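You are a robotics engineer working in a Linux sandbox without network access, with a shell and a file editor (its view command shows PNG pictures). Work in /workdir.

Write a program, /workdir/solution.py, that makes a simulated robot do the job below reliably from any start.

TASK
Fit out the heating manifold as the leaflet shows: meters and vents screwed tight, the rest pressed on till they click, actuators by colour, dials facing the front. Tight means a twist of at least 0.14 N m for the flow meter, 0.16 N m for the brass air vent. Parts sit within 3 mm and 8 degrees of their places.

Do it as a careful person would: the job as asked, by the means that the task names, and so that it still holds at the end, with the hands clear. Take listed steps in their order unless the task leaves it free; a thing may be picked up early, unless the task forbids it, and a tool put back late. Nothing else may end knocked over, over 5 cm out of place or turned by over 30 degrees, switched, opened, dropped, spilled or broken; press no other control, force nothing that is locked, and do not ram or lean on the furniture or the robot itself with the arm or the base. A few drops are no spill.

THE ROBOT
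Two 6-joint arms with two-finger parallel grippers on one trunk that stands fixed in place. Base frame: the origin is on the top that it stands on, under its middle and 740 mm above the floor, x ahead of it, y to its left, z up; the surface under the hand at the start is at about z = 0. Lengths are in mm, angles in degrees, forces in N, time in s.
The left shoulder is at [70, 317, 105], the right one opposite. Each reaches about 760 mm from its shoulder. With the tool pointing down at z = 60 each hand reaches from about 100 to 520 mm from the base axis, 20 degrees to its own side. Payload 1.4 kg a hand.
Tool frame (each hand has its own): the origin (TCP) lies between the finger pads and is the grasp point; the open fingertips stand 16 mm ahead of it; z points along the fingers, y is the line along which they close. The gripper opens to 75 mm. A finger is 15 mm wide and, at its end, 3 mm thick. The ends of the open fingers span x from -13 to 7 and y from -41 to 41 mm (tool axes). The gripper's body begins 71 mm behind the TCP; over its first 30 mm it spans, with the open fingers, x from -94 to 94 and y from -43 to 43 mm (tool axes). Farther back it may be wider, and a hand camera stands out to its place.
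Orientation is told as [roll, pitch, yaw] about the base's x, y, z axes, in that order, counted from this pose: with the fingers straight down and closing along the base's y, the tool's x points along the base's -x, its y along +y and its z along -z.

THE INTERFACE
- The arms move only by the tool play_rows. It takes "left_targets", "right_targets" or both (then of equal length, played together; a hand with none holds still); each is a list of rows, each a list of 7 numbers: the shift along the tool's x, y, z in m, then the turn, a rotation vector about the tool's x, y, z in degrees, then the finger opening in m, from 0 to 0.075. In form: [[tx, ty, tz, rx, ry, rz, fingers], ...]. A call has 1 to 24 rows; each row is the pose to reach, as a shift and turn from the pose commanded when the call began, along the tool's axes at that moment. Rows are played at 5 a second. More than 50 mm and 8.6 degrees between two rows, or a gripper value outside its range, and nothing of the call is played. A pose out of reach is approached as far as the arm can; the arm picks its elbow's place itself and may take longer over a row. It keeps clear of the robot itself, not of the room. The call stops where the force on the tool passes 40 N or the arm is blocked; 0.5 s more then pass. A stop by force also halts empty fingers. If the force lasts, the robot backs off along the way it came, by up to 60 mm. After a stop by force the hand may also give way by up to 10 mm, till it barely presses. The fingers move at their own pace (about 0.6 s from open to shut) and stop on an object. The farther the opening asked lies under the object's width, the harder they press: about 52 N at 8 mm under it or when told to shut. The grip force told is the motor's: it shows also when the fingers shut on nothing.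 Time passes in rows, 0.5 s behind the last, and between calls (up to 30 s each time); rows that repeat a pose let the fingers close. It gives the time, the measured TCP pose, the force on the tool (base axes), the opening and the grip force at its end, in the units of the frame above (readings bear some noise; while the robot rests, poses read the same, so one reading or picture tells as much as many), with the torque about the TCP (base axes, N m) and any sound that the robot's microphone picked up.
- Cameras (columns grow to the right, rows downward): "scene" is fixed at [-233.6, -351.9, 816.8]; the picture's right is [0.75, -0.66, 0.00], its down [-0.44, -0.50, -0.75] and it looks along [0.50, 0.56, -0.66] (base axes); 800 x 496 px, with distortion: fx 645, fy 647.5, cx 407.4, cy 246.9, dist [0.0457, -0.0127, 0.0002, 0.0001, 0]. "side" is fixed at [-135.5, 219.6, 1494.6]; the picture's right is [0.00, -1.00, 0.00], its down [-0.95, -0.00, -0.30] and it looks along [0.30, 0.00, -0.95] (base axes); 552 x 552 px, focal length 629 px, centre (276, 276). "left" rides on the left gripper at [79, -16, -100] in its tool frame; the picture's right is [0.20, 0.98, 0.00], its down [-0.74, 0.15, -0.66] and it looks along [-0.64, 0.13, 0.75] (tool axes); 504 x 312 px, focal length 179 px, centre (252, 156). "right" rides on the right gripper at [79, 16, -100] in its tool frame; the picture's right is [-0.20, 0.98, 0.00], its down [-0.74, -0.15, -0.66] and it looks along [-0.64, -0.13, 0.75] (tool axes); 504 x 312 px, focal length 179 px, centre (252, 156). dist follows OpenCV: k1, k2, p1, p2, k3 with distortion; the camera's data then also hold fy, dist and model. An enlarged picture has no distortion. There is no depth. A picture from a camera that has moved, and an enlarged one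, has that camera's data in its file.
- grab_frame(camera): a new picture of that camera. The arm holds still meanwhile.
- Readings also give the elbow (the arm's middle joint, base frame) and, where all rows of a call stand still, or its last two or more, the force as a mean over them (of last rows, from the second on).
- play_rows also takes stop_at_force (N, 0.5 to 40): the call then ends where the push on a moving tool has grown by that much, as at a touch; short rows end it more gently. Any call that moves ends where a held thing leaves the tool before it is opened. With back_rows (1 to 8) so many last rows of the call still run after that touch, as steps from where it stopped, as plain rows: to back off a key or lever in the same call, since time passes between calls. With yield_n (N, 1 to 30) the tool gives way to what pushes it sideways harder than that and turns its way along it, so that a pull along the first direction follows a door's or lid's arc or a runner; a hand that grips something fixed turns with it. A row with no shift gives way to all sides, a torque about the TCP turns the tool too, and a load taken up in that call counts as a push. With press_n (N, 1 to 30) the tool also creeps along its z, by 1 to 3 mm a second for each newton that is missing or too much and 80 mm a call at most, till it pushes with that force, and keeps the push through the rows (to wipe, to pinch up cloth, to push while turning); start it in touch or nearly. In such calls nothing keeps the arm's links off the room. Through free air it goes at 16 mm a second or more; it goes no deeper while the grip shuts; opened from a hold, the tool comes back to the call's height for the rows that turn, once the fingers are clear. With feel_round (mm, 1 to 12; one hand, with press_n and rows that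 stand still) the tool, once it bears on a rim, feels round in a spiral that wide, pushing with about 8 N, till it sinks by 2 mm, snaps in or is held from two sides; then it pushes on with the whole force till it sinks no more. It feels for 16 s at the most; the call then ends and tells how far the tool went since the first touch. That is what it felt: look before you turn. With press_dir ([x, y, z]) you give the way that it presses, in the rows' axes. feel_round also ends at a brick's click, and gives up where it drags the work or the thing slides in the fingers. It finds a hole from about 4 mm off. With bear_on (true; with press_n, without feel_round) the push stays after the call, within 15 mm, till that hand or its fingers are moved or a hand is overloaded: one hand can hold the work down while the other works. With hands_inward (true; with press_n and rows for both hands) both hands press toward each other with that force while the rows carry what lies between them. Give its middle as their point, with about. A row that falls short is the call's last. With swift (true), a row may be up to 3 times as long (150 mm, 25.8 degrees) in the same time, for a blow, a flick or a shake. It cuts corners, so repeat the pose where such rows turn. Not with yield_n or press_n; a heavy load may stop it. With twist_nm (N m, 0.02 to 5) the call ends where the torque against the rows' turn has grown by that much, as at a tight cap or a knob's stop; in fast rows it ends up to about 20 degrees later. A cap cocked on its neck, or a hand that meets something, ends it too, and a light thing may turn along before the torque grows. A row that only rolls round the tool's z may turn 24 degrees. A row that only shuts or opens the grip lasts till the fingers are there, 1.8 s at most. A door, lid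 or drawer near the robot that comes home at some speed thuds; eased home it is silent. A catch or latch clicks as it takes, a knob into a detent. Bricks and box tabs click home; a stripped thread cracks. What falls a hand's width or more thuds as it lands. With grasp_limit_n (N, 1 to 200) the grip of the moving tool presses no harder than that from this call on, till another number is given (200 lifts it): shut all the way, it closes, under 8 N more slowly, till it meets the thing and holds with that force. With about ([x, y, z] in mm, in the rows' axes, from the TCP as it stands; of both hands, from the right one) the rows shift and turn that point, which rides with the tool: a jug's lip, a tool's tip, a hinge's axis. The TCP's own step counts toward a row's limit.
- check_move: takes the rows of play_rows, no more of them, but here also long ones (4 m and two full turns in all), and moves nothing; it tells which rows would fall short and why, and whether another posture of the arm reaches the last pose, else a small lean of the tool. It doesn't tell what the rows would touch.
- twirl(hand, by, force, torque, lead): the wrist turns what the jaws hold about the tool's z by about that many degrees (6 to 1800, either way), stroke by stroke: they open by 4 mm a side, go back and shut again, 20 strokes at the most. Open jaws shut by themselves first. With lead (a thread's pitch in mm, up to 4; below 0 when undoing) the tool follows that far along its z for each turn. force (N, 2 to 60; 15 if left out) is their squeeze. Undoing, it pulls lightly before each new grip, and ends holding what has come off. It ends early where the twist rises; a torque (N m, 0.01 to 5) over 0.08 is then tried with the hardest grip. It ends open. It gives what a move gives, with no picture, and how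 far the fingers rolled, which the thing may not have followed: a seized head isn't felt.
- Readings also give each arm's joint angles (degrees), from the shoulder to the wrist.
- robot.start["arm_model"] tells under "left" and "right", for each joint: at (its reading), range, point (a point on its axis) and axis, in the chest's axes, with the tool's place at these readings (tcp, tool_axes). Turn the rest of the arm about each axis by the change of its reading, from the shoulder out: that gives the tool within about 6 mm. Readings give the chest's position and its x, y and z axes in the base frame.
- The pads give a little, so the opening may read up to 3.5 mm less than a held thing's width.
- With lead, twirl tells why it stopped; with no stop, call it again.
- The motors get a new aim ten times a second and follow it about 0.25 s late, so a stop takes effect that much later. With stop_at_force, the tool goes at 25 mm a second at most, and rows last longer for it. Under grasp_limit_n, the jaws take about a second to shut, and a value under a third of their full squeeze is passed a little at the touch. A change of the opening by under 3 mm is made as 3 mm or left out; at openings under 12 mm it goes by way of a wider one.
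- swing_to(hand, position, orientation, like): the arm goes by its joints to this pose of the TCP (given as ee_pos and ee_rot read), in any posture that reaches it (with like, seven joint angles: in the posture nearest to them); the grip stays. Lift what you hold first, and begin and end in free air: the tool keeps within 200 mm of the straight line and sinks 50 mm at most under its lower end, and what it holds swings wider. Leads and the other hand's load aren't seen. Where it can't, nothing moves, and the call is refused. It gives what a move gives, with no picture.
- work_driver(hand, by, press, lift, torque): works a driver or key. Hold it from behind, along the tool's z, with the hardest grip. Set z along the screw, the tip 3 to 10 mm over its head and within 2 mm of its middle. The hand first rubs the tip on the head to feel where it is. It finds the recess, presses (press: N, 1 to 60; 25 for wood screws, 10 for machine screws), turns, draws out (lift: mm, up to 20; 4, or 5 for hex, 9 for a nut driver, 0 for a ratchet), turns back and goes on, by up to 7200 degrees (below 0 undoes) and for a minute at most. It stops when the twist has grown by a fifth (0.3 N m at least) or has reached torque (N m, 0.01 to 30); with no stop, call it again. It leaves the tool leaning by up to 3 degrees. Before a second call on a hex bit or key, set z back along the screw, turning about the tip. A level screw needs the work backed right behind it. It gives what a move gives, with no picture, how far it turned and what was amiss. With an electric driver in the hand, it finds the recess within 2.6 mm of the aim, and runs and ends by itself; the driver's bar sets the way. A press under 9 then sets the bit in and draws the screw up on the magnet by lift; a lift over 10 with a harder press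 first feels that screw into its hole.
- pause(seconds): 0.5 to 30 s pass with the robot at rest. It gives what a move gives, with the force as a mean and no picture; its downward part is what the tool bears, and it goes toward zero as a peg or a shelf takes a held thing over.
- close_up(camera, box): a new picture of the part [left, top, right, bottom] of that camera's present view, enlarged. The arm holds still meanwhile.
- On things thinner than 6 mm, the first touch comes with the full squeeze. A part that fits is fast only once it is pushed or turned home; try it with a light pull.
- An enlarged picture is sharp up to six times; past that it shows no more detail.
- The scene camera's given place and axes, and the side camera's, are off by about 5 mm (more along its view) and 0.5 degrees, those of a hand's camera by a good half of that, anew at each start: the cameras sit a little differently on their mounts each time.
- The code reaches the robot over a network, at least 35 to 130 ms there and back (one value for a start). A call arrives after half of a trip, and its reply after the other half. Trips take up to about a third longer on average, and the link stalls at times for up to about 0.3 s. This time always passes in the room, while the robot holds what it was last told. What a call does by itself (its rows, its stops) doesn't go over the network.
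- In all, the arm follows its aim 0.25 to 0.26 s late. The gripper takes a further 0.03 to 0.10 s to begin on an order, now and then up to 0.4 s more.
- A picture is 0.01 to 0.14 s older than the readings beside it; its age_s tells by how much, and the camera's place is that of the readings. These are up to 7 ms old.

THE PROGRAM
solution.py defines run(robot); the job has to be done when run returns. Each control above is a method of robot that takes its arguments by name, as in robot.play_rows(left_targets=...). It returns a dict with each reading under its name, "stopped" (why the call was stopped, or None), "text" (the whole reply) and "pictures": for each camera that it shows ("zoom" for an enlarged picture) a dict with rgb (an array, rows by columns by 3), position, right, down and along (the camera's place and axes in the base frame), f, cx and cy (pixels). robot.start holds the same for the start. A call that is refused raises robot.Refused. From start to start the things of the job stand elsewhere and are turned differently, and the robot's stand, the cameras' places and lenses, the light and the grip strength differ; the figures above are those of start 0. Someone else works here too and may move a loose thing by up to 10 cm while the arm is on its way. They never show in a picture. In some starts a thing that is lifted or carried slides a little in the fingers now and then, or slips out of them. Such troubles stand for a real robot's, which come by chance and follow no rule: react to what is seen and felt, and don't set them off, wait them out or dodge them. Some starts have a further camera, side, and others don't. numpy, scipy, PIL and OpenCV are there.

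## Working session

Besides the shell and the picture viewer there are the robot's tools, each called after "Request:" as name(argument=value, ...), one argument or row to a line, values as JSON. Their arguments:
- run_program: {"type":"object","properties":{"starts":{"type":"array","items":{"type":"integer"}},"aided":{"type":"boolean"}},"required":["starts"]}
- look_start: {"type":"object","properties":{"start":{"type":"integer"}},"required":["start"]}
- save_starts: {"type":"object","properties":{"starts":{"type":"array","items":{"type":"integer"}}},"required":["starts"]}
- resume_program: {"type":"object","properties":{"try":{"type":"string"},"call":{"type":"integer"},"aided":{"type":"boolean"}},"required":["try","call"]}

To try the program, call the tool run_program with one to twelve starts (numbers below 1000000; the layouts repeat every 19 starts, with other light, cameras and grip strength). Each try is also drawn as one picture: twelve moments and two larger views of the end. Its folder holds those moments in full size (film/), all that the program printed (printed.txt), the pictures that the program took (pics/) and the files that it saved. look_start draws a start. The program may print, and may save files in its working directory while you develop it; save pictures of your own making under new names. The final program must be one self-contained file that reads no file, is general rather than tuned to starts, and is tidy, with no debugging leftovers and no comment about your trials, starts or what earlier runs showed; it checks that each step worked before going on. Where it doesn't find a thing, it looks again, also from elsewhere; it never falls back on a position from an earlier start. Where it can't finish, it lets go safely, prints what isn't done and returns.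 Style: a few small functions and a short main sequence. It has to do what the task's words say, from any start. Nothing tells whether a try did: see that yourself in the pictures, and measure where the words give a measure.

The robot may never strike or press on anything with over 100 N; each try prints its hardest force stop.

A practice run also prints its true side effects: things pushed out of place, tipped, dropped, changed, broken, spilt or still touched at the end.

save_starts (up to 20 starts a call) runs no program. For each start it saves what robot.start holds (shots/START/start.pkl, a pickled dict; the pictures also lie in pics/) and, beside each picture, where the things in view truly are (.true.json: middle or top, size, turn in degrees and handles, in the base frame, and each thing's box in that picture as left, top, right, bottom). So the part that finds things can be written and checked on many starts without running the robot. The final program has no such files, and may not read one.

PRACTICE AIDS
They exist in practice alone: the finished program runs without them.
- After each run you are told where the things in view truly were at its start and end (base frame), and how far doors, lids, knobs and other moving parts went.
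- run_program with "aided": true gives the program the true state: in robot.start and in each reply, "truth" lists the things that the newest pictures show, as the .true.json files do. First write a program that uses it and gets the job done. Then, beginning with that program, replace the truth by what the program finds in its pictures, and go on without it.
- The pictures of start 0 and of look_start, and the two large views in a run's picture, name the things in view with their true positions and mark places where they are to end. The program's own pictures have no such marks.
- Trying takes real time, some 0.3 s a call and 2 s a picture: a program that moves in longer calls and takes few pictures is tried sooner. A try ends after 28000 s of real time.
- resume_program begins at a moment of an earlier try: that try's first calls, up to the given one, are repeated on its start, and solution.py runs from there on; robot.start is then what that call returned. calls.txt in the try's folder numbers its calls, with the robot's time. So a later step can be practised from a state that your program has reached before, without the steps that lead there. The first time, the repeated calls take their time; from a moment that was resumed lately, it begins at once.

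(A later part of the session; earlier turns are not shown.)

```bash
cd /workdir; cat src/e_bench.py src/f_find.py
```

```text
from d_arm import *
# ---------------------------------------------------------------- the bench

RNG = np.random.default_rng(0)
KIT = ([("meter", None)] * 4 + [("collar", None)] * 4 + [("vent", None)] * 2 + [("actuator", c) for c in ZONES]
       + [("handle", "red"), ("handle", "blue")] + [("dial", None)] * 2)
LANDMARKS = box((0, 90), (-160, -40, 80, 220), (50, 120))


class Part(Thing):
    """A part of the kit. Its pose is None while its place is unknown."""

    def __init__(self, kind, colour):
        super().__init__(part_solids(kind, colour))
        self.kind, self.colour, self.balls = kind, colour, filling(self.solids)
        self.lifted_solids = part_solids("collar in the air") if kind == "collar" else self.solids
        self.seated = self.fitted = self.doubted = False
        self.name = f"{colour} {kind}" if colour else kind


class Bench:
    """All that is known of the workplace."""

    def __init__(self, robot):
        self.robot, self.arms = robot, [Arm(robot, name) for name in ("left", "right")]
        self.manifold, self.parts = Thing(bar_solids(0) + bar_solids(1)), [Part(*entry) for entry in KIT]
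        self.table = block((-200, 900), (-1200, 1200), (-60, -5))
        self.leaflet, self.rack = Thing(LEAFLET), Thing(RACK)
        self.walls, self.unexplored, self.views, self.false_places, self.bad_poses = [], [], [], [], []

    def visible(self, *but):
        return [t for t in (self.manifold, self.leaflet, self.rack, *self.parts) if t.T is not None and t not in but]

    def obstacles(self, arm, but=None, parked=True):
        return [self.table, *self.walls, *self.unexplored, *self.visible(but),
                *(other.hull(PARKED if parked else other.q) for other in self.arms if other is not arm)]

    def overview(self):
        picture = self.robot.grab_frame(camera="scene")["pictures"]["scene"]
        return View(picture, camera_pose(picture))

    def travel(self, arm, goal):
        """Takes an arm to a posture through free air."""
        if not np.isfinite(goal).all():
            raise Setback("a pose is out of reach")
        arm.withdraw()
        for other in self.arms:
            if other is not arm and norm(other.aim - PARKED) > 1 and norm(goal - PARKED) > 1:
                self.park(other)
        arm.local, arm.lead = np.eye(4), np.zeros(6)
        load = balls_at(arm.hold, arm.held.balls) if arm.held else np.zeros((0, 4))
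        things, start, rise = self.obstacles(arm, arm.held, False), arm.aim, np.array([0, -1, 0, 0, 0, 0])
        routes = [[start + a * rise, goal + b * rise] for a, b in sorted(product((0, 10, 22, 36), repeat=2), key=sum)]
        routes += [[start + a * rise, (start + goal + PARKED * 2 * w) / (2 + 2 * w) + RNG.normal(0, 15, 6), goal + b * rise]
                   for a, b, w in RNG.uniform(0, (30, 30, 1), (150, 3))]
        best, best_margin = None, -15
        for route in routes:
            route = np.clip(route, np.minimum(LOWEST + 3, np.minimum(start, goal)), np.maximum(HIGHEST - 3, goal))
            path = np.r_[[start], arm.spaced([start, *route, goal], 20, 6)]
            gaps = np.min([clearance(things, arm.balls(path, arm.opening, load), 30),
                           arm.self_gaps(path, arm.opening) + 6, outreach(path) - 30], 0)
            gone = np.r_[0, np.cumsum(norm(np.diff(arm.tool(path)[:, :3, 3], axis=0), axis=1))]
            margin = (gaps - np.minimum(np.minimum(gaps[0] + 0.15 * gone, gaps[-1] + 0.15 * (gone[-1] - gone)), 28)).min()
            if margin > best_margin:
                best, best_margin = route, margin
            if margin > -4:
                break
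        if best is None:
            raise Setback("there is no free way")
        arm.play([*np.repeat(best, 2, 0), goal, goal, goal])

    def park(self, arm):
        self.travel(arm, PARKED)

    def lookouts(self, arm):
        """Postures high above the bench from which the hand camera looks down on it."""
        q = RNG.uniform((-95, -45, 25, -20, 40, -108), (95, 60, 150, 83, 140, 108), (80000, 6))
        cameras = arm.camera(q)
        q = q[(cameras[:, 2, 2] < -0.2) & (cameras[:, 2, 3] > 200) & (cameras[:, 2, 3] < 400)][:8000]
        gaps = clearance(self.obstacles(arm), arm.balls(q, 75), 30)
        return q[(gaps >= 30) & (arm.self_gaps(q, 75) > 20) & (reserve(q) > 2)]


def in_sight(arm, postures, points):
    """How far the camera is from each point in each posture; endless where the point is out of the picture or behind the hand."""
    whole = arm.view(arm.lens)
    in_camera = apply(inv(arm.camera(postures)), points)
    pixels = whole.pixels(in_camera)
    u, v = np.moveaxis(pixels - whole.centre, -1, 0)
    free = whole.shows(pixels, 25) & (in_camera[..., 2] > 50) & (v < np.maximum(-40, 0.75 * abs(u) - 85))
    return np.where(free, norm(in_camera, axis=-1), np.inf)


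def unlike(postures, q):
    return norm((postures - q) * (1, 1.5, 1, 1, 1, 0.5), axis=1)


def find_manifold(bench):
    view, manifold, best = bench.overview(), bench.manifold, (-1, None)
    for middle in range(-375, 376, 150):
        manifold.T = shift(290, middle)
        x, y, yaw = grid(range(210, 380, 5), range(middle - 75, middle + 75, 5), range(-12, 13, 3))
        poses = shift(x, y) @ rz(yaw)
        scores = rate_poses(view, manifold, poses, 1.5, step=6)
        best = max(best, (scores.max(), poses[scores.argmax()]), key=lambda b: b[0])
    manifold.T = best[1]
    T, _ = refine([view], manifold, [6, 4, 3], [10, 10, 0.5, 0.05, 0.05, 3])
    manifold.T = shift(*T[:2, 3]) @ rz(heading(T[:3, 0]))
    bench.walls = [block(*sides, manifold.T) for sides in (
        ((430, 900), (-1500, 900), (0, 900)), ((-900, 900), (670, 1100), (0, 900)), ((0, 900), (-1500, -550), (-90, 55)))]
    bench.unexplored = [block((-900, 900), (-1500, 1500), (-500, 160)), block((200, 900), (-1500, 20), (-500, 270), manifold.T)]
    log("manifold", round(best[0], 2), round(_, 2), manifold.T[:2, 3])  # DBG
    return view


def sight_manifold(bench, view, doubt):
    """The camera's pose as the manifold in a view tells it, or None; the view's own may be `doubt` degrees off."""
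    seen = Thing(bench.manifold.solids, bench.manifold.T)
    angles = np.arange(-doubt, doubt + 0.1, 1)
    a, b, c = grid(angles, angles, angles[::3])
    poses = view.T @ rx(a) @ ry(b) @ rz(c) @ inv(view.T) @ seen.T
    seen.T = poses[rate_poses(view, seen, poses, 3, view.gripper).argmax()]
    T, support = refine([view], seen, [12, 10, 8, 6, 4, 3, 2], [30] * 3 + [6] * 3, view.gripper, step=4)
    log("  sight", round(support, 2), to_twist(inv(view.T) @ bench.manifold.T @ inv(T) @ view.T))  # DBG
    return bench.manifold.T @ inv(T) @ view.T if support > 0.45 else None


def fit_error(arm, postures, cameras, points):
    """Sets the arm's error so that its camera is at the poses found."""
    goal = apply(inv(cameras), points)

    def misfit(error):
        arm.error = error
        now = apply(inv(arm.camera(postures)), points)
        return np.r_[(unit(now) - unit(goal)).ravel() * 200, error / ERROR_SPREAD]

    arm.error = least_squares(misfit, arm.error, loss="soft_l1", x_scale=ERROR_SPREAD).x
    log("  fit", np.sqrt((misfit(arm.error)[:-18].reshape(len(postures), -1) ** 2).mean(1)).round(2))  # DBG


def calibrate(bench, arm, count=10):
    """Looks at the manifold from postures that differ widely, to learn how the arm differs from its readings."""
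    points, pool = apply(bench.manifold.T, LANDMARKS), bench.lookouts(arm)
    worth = np.minimum(250 / in_sight(arm, pool, points), 1).mean(1)
    pool, worth = pool[worth > 0.5 * worth.max()], worth[worth > 0.5 * worth.max()]
    looks, postures, cameras, novelty = [], [], [], np.full(len(pool), 300.0)
    while len(postures) < count and len(looks) < 2 * count:
        q = pool[(novelty * worth).argmax()]
        novelty = np.minimum(novelty, unlike(pool, q))
        with suppress(Setback):
            bench.travel(arm, q)
        looks.append((arm.look(), arm.q))
        camera = sight_manifold(bench, looks[-1][0], 12 if len(postures) < 3 else 6)
        if camera is not None:
            postures.append(arm.q)
            cameras.append(camera)
            fit_error(arm, np.array(postures), np.array(cameras), points)
    bench.park(arm)
    for view, q in looks:
        view.T, view.gripper[0].T = arm.camera(q), arm.tool(q)
        bench.views.append(view)
    return len(postures) >= count // 2
from e_bench import *
# ---------------------------------------------------------------- finding the parts

CELL = 3
RESTS = dict(meter=[ry(92), shift(z=18)], vent=[ry(87), shift(z=19)], collar=[shift(), ry(90)],
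             actuator=[shift(), ry(90), ry(180)], handle=[rx(90), shift(), rx(180)], dial=[ry(-90), shift()])
MARKS = dict(meter=("glass", 60), vent=("brass", 40), collar=("red", 11), actuator=(None, 44), handle=(None, 12),
             dial=("mirror", 51))


def rests(part):
    """The poses in which a part can stand or lie (meters and vents stand in the rack), its middle over the origin."""
    return [shift(*-apply(T, part.middle)[:2], T[2, 3] - apply(T, part.points)[:, 2].min()) @ T for T in RESTS[part.kind]]


def all_round(part, T):
    """Whether a part looks the same however it is turned about the vertical."""
    return part.kind not in ("handle", "dial") and abs(T[2, 2]) > 0.9


def cells(bench, height, every=1):
    """A level sheet of points over the bench."""
    x, y = np.mgrid[-340:425:CELL * every, -640:660:CELL * every]
    return apply(bench.manifold.T, np.dstack([x, y, np.full(x.shape, height)]))


def screens(bench):
    return [thing for thing in (bench.manifold, bench.leaflet, *STAND) if thing.T is not None]


def top_view(bench, views, height):
    """How the tone of each cell differs from that of its surroundings, merged from the views."""
    points, total, weight = cells(bench, height), 0, 0
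    for view in views:
        worth = view.worth(points, screens(bench))
        total, weight = total + worth[..., None] * np.log(sample(view.smooth, view.project(points)) + 6), weight + worth
    seen = weight > 0.003
    merged = np.exp(total / np.maximum(weight, 1e-9)[..., None]) - 6
    merged[~seen] = np.median(merged[seen], axis=0)
    return (tone(merged) - tone(cv2.medianBlur(merged.clip(0, 255).astype(np.uint8), 41))) * seen[..., None]


def resemblance(change, tones, mirror):
    """How much better these tones explain a change of tone than the bare table does, and the most that they could."""
    expected = tones - TONES["table"]
    if mirror:
        change, expected = (v - 0.85 * v.mean(-1, keepdims=True) for v in (change, expected))
    return norm(change, axis=-1) - norm(change - expected, axis=-1), norm(expected, axis=-1)


def patches(change, paint):
    """How clearly each cell of a top view lies in a patch of this paint."""
    gained, most = resemblance(change, TONES[paint], paint == "mirror")
    return cv2.GaussianBlur(np.maximum(gained / most, -0.3).astype(np.float32), (0, 0), 5 / CELL)


def peaks(points, match):
    top = (match == cv2.dilate(match, np.ones((13, 13)))) & (match > 0.05)
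    return points[top][np.argsort(-match[top])]


def best_views(views, point, things, count):
    around = point + box((-28, 0, 28), (-28, 0, 28), (5,))[None]
    worth = np.array([view.worth(around, things)[0] for view in views])
    worth = np.minimum(worth.max(1), 0.6) * (worth > 0).mean(1) ** 5
    return [views[k] for k in np.argsort(-worth)[:count] if worth[k] > 0.15 * worth.max()]


def colour_evidence(view, thing, others):
    """How much better a thing explains the colours in a view than the bare bench does, and the most that it could."""
    middle, across = thing.centre(), view.T[:3, :2].T
    points = middle + grid(*[np.linspace(-1.4, 1.4, 32) * thing.radius] * 2).T @ across
    points = points[view.shows(view.project(points))]
    first, _ = cast([thing, *others, *view.gripper], view.T[:3, 3], points)
    own = np.array([solid in thing.solids for solid in first], bool)
    if not own.any() or all(first):
        return 0.0, 1e-6
    tones = sample(view.tones(1), view.project(points)[None])[0]
    change = tones[own] - np.median(tones[~first.astype(bool)], axis=0)
    paints = [solid.paint for solid in first[own]]
    evidence = resemblance(change, np.array([TONES[paint] for paint in paints]), "mirror" in paints)
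    return np.sum(evidence, axis=1) * (thing.radius * 2.8 / 31) ** 2


def racked(T):
    return 12 < T[2, 3] < 30 and T[2, 2] > 0.9


def has_room(part, T, others):
    return clearance(others, balls_at(shift(z=10 * racked(T)) @ T, part.balls)[None])[0] > -7


def fit_at(views, part, rest, place, others):
    """The best pose of a part that rests with its mark near a place, and how well the views bear it out."""
    trial, tries = Thing(part.solids), []
    x, y = grid(*[range(-15, 16, 3)] * 2)
    for yaw in [0] if all_round(part, rest) else range(0, 360, 20):
        turned = rz(yaw) @ rest
        trial.T = shift(*(place - apply(turned, (0, 0, MARKS[part.kind][1])))[:2]) @ turned
        poses = shift(x, y) @ trial.T
        scores = sum(rate_poses(view, trial, poses, 2) for view in views[:3])
        if has_room(part, poses[scores.argmax()], others):
            tries.append((scores.max(), poses[scores.argmax()]))
    found = [(None, 0, 0, 0)]
    for _, trial.T in sorted(tries, key=lambda t: -t[0])[:3]:
        trial.T, _ = refine(views, trial, [5, 4, 3], [6, 6, 1, 0.2, 0.2, 12], others, step=3)
        found.append((trial.T, *judge(views, trial, others)))
    return max(found, key=lambda f: f[1] * f[3])


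def judge(views, thing, others):
    """How well views bear a thing out: edges, likeness of the colours and the weight of that evidence."""
    x, y = grid(*[(-4, -2, 0, 2, 4)] * 2)
    poses, edges, colours = shift(x, y) @ thing.T, [], []
    for view in views:
        scores = rate_poses(view, thing, poses, 1.5, [*others, *view.gripper], 3)
        edges.append(scores.max())
        colours.append(colour_evidence(view, Thing(thing.solids, poses[scores.argmax()]), others))
    gained, most = np.mean(colours, axis=0)
    return np.mean(edges), gained / most, gained


def sightings(bench, views, top, part, count):
    """Poses that a part may have, each with the weight of the evidence for it."""
    found, others = [], bench.visible() + STAND
    paint, mark = MARKS[part.kind]
    for rest in rests(part):
        height = 15 * round((apply(rest, (0, 0, mark))[2] + 4) / 15)
        places = peaks(cells(bench, height), patches(top(height), paint or part.colour))
        places = places[clearance(others, np.insert(places, 3, 0, axis=1)[:, None]) > 4]
        for place in places[:count]:
            near = best_views(views, place, screens(bench), 4)
            if near:
                T, edges, likeness, weight = fit_at(near, part, rest, place, others)
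                log(f"    {part.name} {place.round()} {edges:.2f} {likeness:.2f} {weight:.0f}")  # DBG
                if edges > 0.3 and edges * likeness > (0.05 if part.kind == "vent" else 0.12):
                    found.append((edges * weight * (0.4 if part.kind == "dial" and T[2, 2] > 0.9 else 1), T))
    return found


def locate(bench, views, wanted, trust=0.3):
    """Gives a place to each of the wanted parts that the views show; places that once proved false get less trust."""
    top = cache(partial(top_view, bench, views))
    for _ in range(2):
        missing = [part for part in wanted if part.T is None]
        found = [(weight * trust ** sum(norm(apply(T, part.middle) - place) < 20 for place in bench.false_places), name, T)
                 for name, part in {part.name: part for part in missing}.items()
                 for weight, T in sightings(bench, views, top, part, 3 + sum(p.name == name for p in missing))]
        for weight, name, T in sorted(found, key=lambda entry: -entry[0]):
            part = next((part for part in missing if part.name == name and part.T is None), None)
            if part and weight and has_room(part, T, bench.visible()):
                part.T = T
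                log("  found", name, part.centre().round(), weight)  # DBG


def find_leaflet(bench):
    leaflet, middle = bench.leaflet, bench.manifold.T @ shift(210, -330)
    leaflet.T = middle
    views = best_views(bench.views, middle[:3, 3], [bench.manifold], 5)
    x, y, yaw = grid(range(-60, 61, 5), range(-150, 151, 5), range(-14, 15, 2))
    poses = middle @ shift(x, y) @ rz(yaw)
    scores = sum(rate_poses(view, leaflet, poses, 3, [bench.manifold, *view.gripper], 8) for view in views)
    leaflet.T = poses[scores.argmax()]
    log("leaflet", scores.max() / len(views), to_twist(inv(bench.manifold.T) @ leaflet.T))  # DBG


def find_rack(bench):
    """Finds the rack by the meters and vents that stand in it."""
    points, top = cells(bench, 60), top_view(bench, bench.views, 60)
    match = dict(meter=patches(top, "glass"), vent=patches(top, "brass"))
    anchors = peaks(points, match["meter"])[:12]
    k, x, y, yaw = grid(range(len(anchors)), (-4, 0, 4), (-4, 0, 4), range(-60, 61, 2))
    poses = shift(*anchors[k.astype(int), :2].T) @ shift(x, y) @ rz(yaw) @ shift(64)
    scores = 0
    for kind, holes in RACK_HOLES.items():
        at = apply(inv(bench.manifold.T) @ poses, np.insert(holes, 2, 0, axis=1))
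        corner = apply(inv(bench.manifold.T), points[0, 0])
        scores = scores + sample(match[kind], (at - corner)[..., 1::-1] / CELL + 0.5).clip(-0.1, 0.4).sum(1)
    stock = {part: shift(*hole) @ rests(part)[1] for kind, holes in RACK_HOLES.items()
             for part, hole in zip((part for part in bench.parts if part.kind == kind), holes)}
    full = Thing(RACK + [Solid(s.paint, apply(T, s.points)) for part, T in stock.items() for s in part.solids],
                 poses[scores.argmax()])
    views = best_views(bench.views, full.centre(), screens(bench), 5)
    bench.rack.T, _ = refine(views, full, [8, 6, 5, 4, 3], [6, 6, 0.5, 0.1, 0.1, 5], [bench.manifold], step=3)
    log("rack", scores.max(), _, to_twist(inv(bench.manifold.T) @ bench.rack.T))  # DBG
    for part, T in stock.items():
        part.T = bench.rack.T @ T


def tour(bench, points, views, most, enough=0.25):
    """Adds pictures to the views till a sheet of points has been seen well enough."""
    seen = sum((view.worth(points, screens(bench)) for view in views), np.zeros(points.shape[:2]))
    for arm in sorted(bench.arms, key=lambda arm: norm(points.mean((0, 1)) - arm.foot[:3, 3])):
        pool, flat = bench.lookouts(arm), points.reshape(-1, 3)
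        gains = steepness(arm.camera(pool)[:, 2, 3:] - flat[:, 2], in_sight(arm, pool, flat))
        gains *= (norm(flat - arm.foot[:3, 3], axis=1) < 700) & (flat[:, 0] > 0)
        novelty = np.ones(len(pool))
        for _ in range(most):
            need = np.exp(-seen.ravel() / enough)
            worth = (need * (1 - np.exp(-gains / 0.25))).mean(1) * novelty
            if worth.max() < 0.006:
                break
            novelty = np.minimum(novelty, unlike(pool, pool[worth.argmax()]) / 60)
            with suppress(Setback):
                bench.travel(arm, pool[worth.argmax()])
                views.append(arm.look())
                seen += views[-1].worth(points, screens(bench))
        bench.park(arm)


def read_labels(bench):
    """The colours of the rear bar's labels, from left to right."""
    spots = apply(bench.manifold.T @ BARS[1], np.array([box((-19.2,), (y - 17, y, y + 17), (57, 73)) for y in PORTS])[:, :, None])
    changes = np.zeros((4, 3))
    for view in bench.views:
        flat = spots.reshape(-1, 3)
        _, depth = cast([bench.manifold, *view.gripper], view.T[:3, 3], flat)
        clear = (depth > norm(flat - view.T[:3, 3], axis=1) - 1) & view.shows(view.project(flat))
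        if clear.all() and view.T[0, 3] < flat[0, 0] - 60:
            tones = np.median(sample(view.tones(1), view.project(flat).reshape(4, -1, 2)), axis=1)
            changes += tones - tones.mean(0)
    return max(permutations(ZONES), key=lambda order: (changes * [TONES[colour] for colour in order]).sum())


def survey(bench):
    """Learns where everything is."""
    for _ in range(3):
        find_manifold(bench)
        bench.views = []
        for arm in bench.arms:
            bench.park(arm)
        if all(calibrate(bench, arm) for arm in bench.arms):
            break
    else:
        raise Setback("the manifold was not found")
    for enough in (0.25, 1):
        tour(bench, cells(bench, 10, 12), bench.views, 12, enough)
        for part in bench.parts:
            part.T = None
        find_leaflet(bench)
        find_rack(bench)
        locate(bench, bench.views, bench.parts)
        if all(part.T is not None for part in bench.parts):
            break
    bench.zones = read_labels(bench)
    bench.manifold = Thing(bench.manifold.solids + label_solids(bench.zones), bench.manifold.T)
    bench.unexplored = []
```

```bash
cd /workdir; cat src/g_plan.py dev/dbg.py dev/why.py dev/fix.py dev/rp.py dev/snaps.py
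```

```text
from f_find import *
# ---------------------------------------------------------------- planning

EASY, BACK = 6, 40
THREADED = ("meter", "vent")
# How far above its seat a part meets each edge that it has to pass.
EDGES = dict(meter=[7.5], vent=[7.5], collar=[73, 37.5], actuator=[12.4], handle=[10], dial=[24.3])


class Grasp:
    """A way to hold a part: the tool's pose in the part's frame, the width there, and how much it is avoided."""

    def __init__(self, tool, width, cost=0):
        self.tool, self.width, self.cost = tool, width, cost
        self.steep = tool[2, 2] < -0.93


def across(width, height, ahead, pitches, turn=np.eye(4), cost=0):
    """Grasps of the point at a height on a part's axis, which lies so far ahead of the TCP."""
    return [Grasp(shift(z=height) @ turn @ ry(-pitch) @ DOWN @ shift(z=-ahead), width, cost) for pitch in pitches]


STEEP, FLAT = (0, 8, -15, 15, -30, 30, 45), (60, 75, 90, 110, 130, -50, -70, -90, -110, -130)
GRASPS = dict(
    meter=across(19, 57, 0, STEEP) + across(19, 48, 8, FLAT),
    vent=across(34, 44, 0, STEEP) + across(32, 33, 3, FLAT),
    collar=across(33, 11, 9, STEEP) + across(33, 11, 4, FLAT) + across(33, 17, 11, STEEP, cost=3),
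    actuator=across(42, 40, 0, STEEP) + across(42, 40, 5, FLAT) + across(42, 42, 10, STEEP, cost=3),
    handle=across(18, 10, 8, STEEP) + across(60, 15, 10, (68, *FLAT), rz(90))
    + across(16, 8, 10, STEEP, rx(90)) + across(16, 8, 10, STEEP, rx(90) @ rz(180)),
    dial=across(14, 55, 0, STEEP, rz(90)) + across(40, 51, 6, STEEP)
    + [grasp for angle in (0, -25, 25, -50, 50, 130, 155, 180, 205, 230)
       for grasp in across(40, 51, 11.5, FLAT[:5], rx(angle), cost=abs(angle) > 0)])


def spins(part):
    """The turns about its axis that leave a part the same."""
    return rz(np.arange(0, 360, 180 if part.kind in ("handle", "dial") else 15))


def lift_of(part, T):
    """How far a part has to rise straight up to get clear; 0 on the table, which it leaves along the tool."""
    return EDGES[part.kind][0] + 25 if T[2, 3] > 75 else 25 * racked(T)


def way_eases(bench, arm, part, T, openings, ways):
    """The least gap (mm) or joint reserve (degrees) at tool poses and on the ways (poses, openings) from them."""
    reach, things = reserve(arm.joints(T)), bench.obstacles(arm, part)
    ease = np.where(T[..., 2, 2] < 0.1, np.minimum(reach + 1, 12), -99)
    for way, openings in [(T, openings), *ways]:
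        for opening in np.unique(openings):
            k = (ease > -3) & (openings == opening)
            q = arm.reaching(way[k])
            room, q = reserve(q) + 6, np.nan_to_num(q)
            ease[k] = np.min([ease[k], room, clearance(things, arm.balls(q, opening), 12), arm.self_gaps(q, opening) - 5], 0)
    for bad in bench.bad_poses:
        ease = ease - 3 * (norm(((T - bad) * (2, 2, 2, 0.04)).reshape(*T.shape[:-2], 16), axis=-1) < 1.4)
    return np.where(ease > -3, np.minimum(ease, 8 + ease / 10) + np.minimum(reach, 30) / 30, -99)


def eases(bench, arm, part, poses, grasps, lifted=True):
    """How freely an arm takes or leaves a part, by pose, grasp and spin."""
    T = np.asarray(poses)[:, None, None] @ spins(part) @ np.array([grasp.tool for grasp in grasps])[:, None]
    widths, costs = np.array([(grasp.width, grasp.cost) for grasp in grasps]).T[..., None]
    lift = lift_of(part, poses[0])
    openings = opening_for(widths, poses[0])
    ways = [(T @ shift(z=-k * max(BACK, lift - 15)), openings) for k in (0.5, 1)]
    ways += [(shift(z=k * lift) @ T, widths) for k in (0.4, 0.7, 1) if lift and lifted]
    return way_eases(bench, arm, part, T, openings, ways) - costs - T[..., 2, 2]


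def opening_for(width, T):
    return np.minimum(width + (10 if T[2, 3] > 75 else 14), 75)


def pick_ease(bench, part, T):
    return max(eases(bench, arm, part, [T], GRASPS[part.kind]).max() for arm in bench.arms)


def free_poses(bench, part):
    """Poses at free places of the table in which a part can be left for a while."""
    points = cells(bench, 15, 8).reshape(-1, 3)
    room = clearance([*bench.visible(part), *bench.walls, *STAND], np.insert(points, 3, 0, axis=1)[:, None], 110)
    room = np.where((room > 45) & (points[:, 0] > 110), room, -1e3)
    left, right = (norm(points - arm.foot[:3, 3], axis=1) for arm in bench.arms)
    poses = []
    for off in (abs(left - 400), abs(right - 400), abs(left - 290), abs(right - 290), *[np.maximum(left, right)] * 2):
        place = points[(room - 0.4 * off).argmax()]
        room = np.where(norm(points - place, axis=1) < 100, -1e3, room)
        poses += [shift(*place[:2]) @ rz(yaw) @ rest for rest in rests(part)[:1 + (part.kind == "actuator")]
                  for yaw in ([0] if all_round(part, rest) else range(0, 360, 30))]
    return np.array(poses)


def route(bench, part, seat, grasps, takes, direct=True):
    """The first move on a part's easiest way to its seat: ease, arm, grasp and the part's next pose.

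    `takes` tells how easily each arm gets each grasp now. Where no grasp serves at both ends, the part
    is left on the table and taken anew, twice at the most.
    """
    every = grasps + [grasp for grasp in GRASPS[part.kind] if grasp not in grasps]
    goals = seat @ rz(np.arange(0, 180, 15)) if part.kind == "dial" else seat[None]
    puts = np.array([eases(bench, arm, part, goals, every) for arm in bench.arms])
    if part.kind in THREADED:
        puts = np.min([np.roll(puts, k, -1) for k in range(4)], 0)
    puts -= 1.5 * np.array([not grasp.steep for grasp in every])[:, None]
    onward = puts - 99 * (not direct)
    if np.minimum(takes, onward.max((1, 3))[:, :len(grasps)]).max() < EASY:
        spots = free_poses(bench, part)
        stays = np.array([eases(bench, arm, part, spots, every) for arm in bench.arms])
        worth = puts.max((1, 3))
        for _ in range(2):
            spot_worth = np.minimum(stays.max(3), worth[:, None]).max((0, 2)) - 2
            relays = np.minimum(stays, spot_worth[:, None, None]) + stays / 100
            worth = np.maximum(worth, relays.max((1, 3)))
        goals, onward = np.r_[goals, spots], np.concatenate([onward, relays], 1)
    onward, takes = onward[:, :, :len(grasps)], takes[:, None, :, None]
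    total = np.minimum(takes, onward) + (takes + onward) / 20
    arm, goal, grasp, spin = np.unravel_index(total.argmax(), total.shape)
    return total.max(), bench.arms[arm], grasps[grasp], goals[goal] @ spins(part)[spin]


def plan_pick(bench, part, seat, direct=True):
    """The ease of a part's way to its seat, and the arm, the grasp and the tool's pose for its first pick."""
    grasps = GRASPS[part.kind]
    takes = np.array([eases(bench, arm, part, [part.T], grasps)[0] for arm in bench.arms])
    ease, arm, grasp, _ = route(bench, part, seat, grasps, takes.max(2), direct)
    spin = takes[bench.arms.index(arm), grasps.index(grasp)].argmax()
    return ease, arm, grasp, part.T @ spins(part)[spin] @ grasp.tool


def plan_drag(bench, part):
    """How shut fingers set on a hemmed-in part draw it into the open: ease, arm, the tool's pose and the shift."""
    top = apply(part.T, (0, 0, 51)) if part.kind == "dial" else part.centre()
    top[2] = part.corners()[:, 2].max() - 5 * (part.kind == "collar" and all_round(part, part.T))
    azimuth, lean, roll = grid(range(0, 360, 20), (0, 12, 24, 36, 48), range(0, 360, 20))
    T = shift(*top) @ rz(azimuth) @ ry(-lean) @ rz(roll - azimuth) @ DOWN @ shift(z=-16)
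    starts = {arm: way_eases(bench, arm, part, T, 0, [(T @ shift(z=-BACK), 0)]) - lean / 30 for arm in bench.arms}
    things, best = [*bench.visible(part), *bench.walls, *STAND], (-99, None, None, None)
    for direction, length in product(range(0, 360, 20), (35, 65, 105)):
        path = shift(*np.outer(apply(rz(direction), (length, 0, 0)), np.linspace(0, 1, 8)))
        gaps = clearance(things, balls_at(path @ part.T, part.balls), 8)
        if gaps.min() > min(gaps[0], 3) - 2 and gaps[-1] >= 8:
            after = pick_ease(bench, part, path[-1] @ part.T) - 1
            for arm, start in starts.items() if after > best[0] else ():
                k = np.argsort(-start)[:60]
                ease = np.minimum(start[k], way_eases(bench, arm, part, path[-1] @ T[k], 0, [(S @ T[k], 0) for S in path[2:-1:2]]))
                worth = min(ease.max(), after) + after / 10 + gaps.mean() / 4 - length / 70 - 2
                best = max(best, (worth, arm, T[k[ease.argmax()]], path[-1]), key=lambda b: b[0])
    return best
"""development logging; the final build has none of it"""
import sys,pickle,time,os
import numpy as np,cv2
np.set_printoptions(precision=1,suppress=True,linewidth=220)
STATE=dict(calls=0,t=0,file=None,n=0)
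def log(*a):
    text=' '.join(f'{x:.2f}' if isinstance(x,(float,np.floating)) else str(x) for x in a)
    if STATE['file']: STATE['file'].write(f"{STATE['calls']:4d} {text}\n");STATE['file'].flush()
    elif STATE.get('loud',True): print(text)
def snap(name,view,things,others=()):
    if not STATE['file']: return
    from c_sight import outline,apply
    im=view.rgb.copy()
    for t in things:
        P,N,E=outline(t,view.T[:3,3],2,[o for o in [*things,*others,*view.gripper] if o is not t])
        for u in view.project(apply(t.T,P)):
            if abs(u).max()<2000: cv2.circle(im,tuple(((u-0.5)*16).astype(int).tolist()),12,(0,255,255),-1,cv2.LINE_AA,4)
    os.makedirs('snaps',exist_ok=True);cv2.imwrite(f"snaps/{STATE['calls']:04d}_{name.replace(' ','_')}.jpg",im[::-1,::-1,::-1])
def keep(name,bench,views=False):
    if not STATE['file']: return
    import copy
    b=copy.copy(bench);b.time=STATE['t'];b.robot=None;b.arms=[copy.copy(a) for a in bench.arms]
    for a in b.arms: a.robot=None;a.reply={k:v for k,v in a.reply.items() if k!='pictures'}
    b.views=[copy.copy(v) for v in bench.views] if views else []
    for v in b.views: v.smooth=None;v.toned={}
    os.makedirs('states',exist_ok=True);pickle.dump(b,open(f"states/{STATE['calls']:04d}_{name.replace(' ','_')}.pkl",'wb'))
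class Spy:
    def __init__(s,r,calls=0):
        s.r=r;s.start=r.start;s.Refused=r.Refused;STATE['file']=open('log.txt','w');STATE['calls']=calls
    def __getattr__(s,n):
        f=getattr(s.r,n)
        def g(**k):
            try: r=f(**k)
            except s.Refused as e:
                log('!! refused',n,str(e)[:200]);raise
            STATE['calls']+=1;STATE['t']=r.get('time',STATE['t'])
            said=[l for l in r['text'].split('\n') if 'heard' in l or 'stopped' in l or 'out of reach' in l]
            if said: log('  !',n,' | '.join(said)[:260])
            if r.get('truth'): STATE['truth']=r['truth']
            return r
        return g
def truth(arm,part,tag='',point=None):
    """aided runs: zoom on a part and log where it truly is"""
    v=arm.zoom(part.corners() if point is None else point,25);snap('t '+tag,v,[part])
    word={'dial':'gauge|dial|thermo'}.get(part.kind,part.kind)
    import re
    T=[t for t in STATE.get('truth',[]) if re.search(word,t['name'])]
    log('  TRUTH',tag,[{k:x for k,x in t.items() if k in('middle','top','size','turned','turn','tilt')} for t in T] or [t['name'] for t in STATE.get('truth',[])],'mine',part.centre())
import sys;sys.path[:0]=['/workdir/src','/workdir/dev']
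from h_work import *
import pickle,glob,fix
def state(run,n):
    f=[f for f in sorted(glob.glob(f'/workdir/runs/{run}/states/*')) if int(f.split('/')[-1][:4])<=n][-1];print(f.split('/')[-1]);return fix.update(pickle.load(open(f,'rb')))
def name(b,o): return getattr(o,'name',None) or next((n for n in('table','manifold','rack','leaflet') if getattr(b,n) is o),'wall/arm')
def near(b,a,part,T,op,n=3):
    q=a.reaching(T);B=a.balls(q,op);R=[]
    for o in b.obstacles(a,part):
        c=clearance([o],B[:,None],15);R.append((c.min(),name(b,o),apply(inv(T),B[c.argmin(),:3]).round()))
    return 'q',q.round(),'res',reserve(q).round(),'self',a.self_gaps(q[None],op).round(),[(round(c,1),nm,x) for c,nm,x in sorted(R,key=lambda r:r[0])[:n] if c<15]
def best(b,part,T,G=None,n=3,**k):
    G=G or GRASPS[part.kind];E=np.array([eases(b,a,part,[T],G,**k)[0] for a in b.arms])
    for i in np.argsort(-E.ravel())[:n]:
        a,g,s=np.unravel_index(i,E.shape);X=T@spins(part)[s]@G[g].tool
        print(b.arms[a].name,'g',GRASPS[part.kind].index(G[g]),'s',s,round(E[a,g,s],1),'y',X[:3,1].round(2),'z',X[:3,2].round(2),*near(b,b.arms[a],part,X,opening_for(G[g].width,T)))
"""brings an old pickled state up to date"""
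from h_work import *
def update(b):
    b.__dict__.setdefault('bad_poses',[])
    for p in b.parts:
        n=Part(p.kind,p.colour);p.solids,p.points,p.balls,p.lifted_solids=n.solids,n.points,n.balls,n.lifted_solids
    for a in b.arms:
        for k in ('clicked','taken_at','grasp'): a.__dict__.setdefault(k,None)
    return b
"""pictures of a run by call number"""
import glob,os,json,cv2,functools
@functools.cache
def index(run):
    F=sorted((f for f in glob.glob(f'/workdir/runs/{run}/pics/*.png') if not os.path.basename(f).startswith('000')),key=lambda f:int(os.path.basename(f).split('_')[0]))
    C=[int(l.split()[0]) for l in open(f'/workdir/runs/{run}/calls.txt') if 'grab_frame' in l or 'close_up' in l]
    return dict(zip(C[::-1],F[::-1]))
def pic(run,n):
    f=index(run)[n];j=json.load(open(f[:-4]+'.json'));j['rgb']=cv2.imread(f)[...,::-1].copy();return j
"""snaps.py run pattern [lo hi] [cols] : contact sheet -> tmp/s.png"""
import sys,glob,os,cv2
sys.path.insert(0,'/workdir/dev')
from show import sheet
run,pat=sys.argv[1:3];lo,hi=(map(int,sys.argv[3:5]) if len(sys.argv)>4 else (0,99999));cols=int(sys.argv[5]) if len(sys.argv)>5 else 3
F=[f for f in sorted(glob.glob(f'/workdir/runs/{run}/snaps/*{pat}*')) if lo<=int(os.path.basename(f)[:4])<=hi][:cols*4]
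sheet([cv2.imread(f)[...,::-1] for f in F],'/workdir/tmp/s.png',cols,labels=[os.path.basename(f)[:-4] for f in F],gamma=0.7,scale=min(1,3/cols)*0.9)
```

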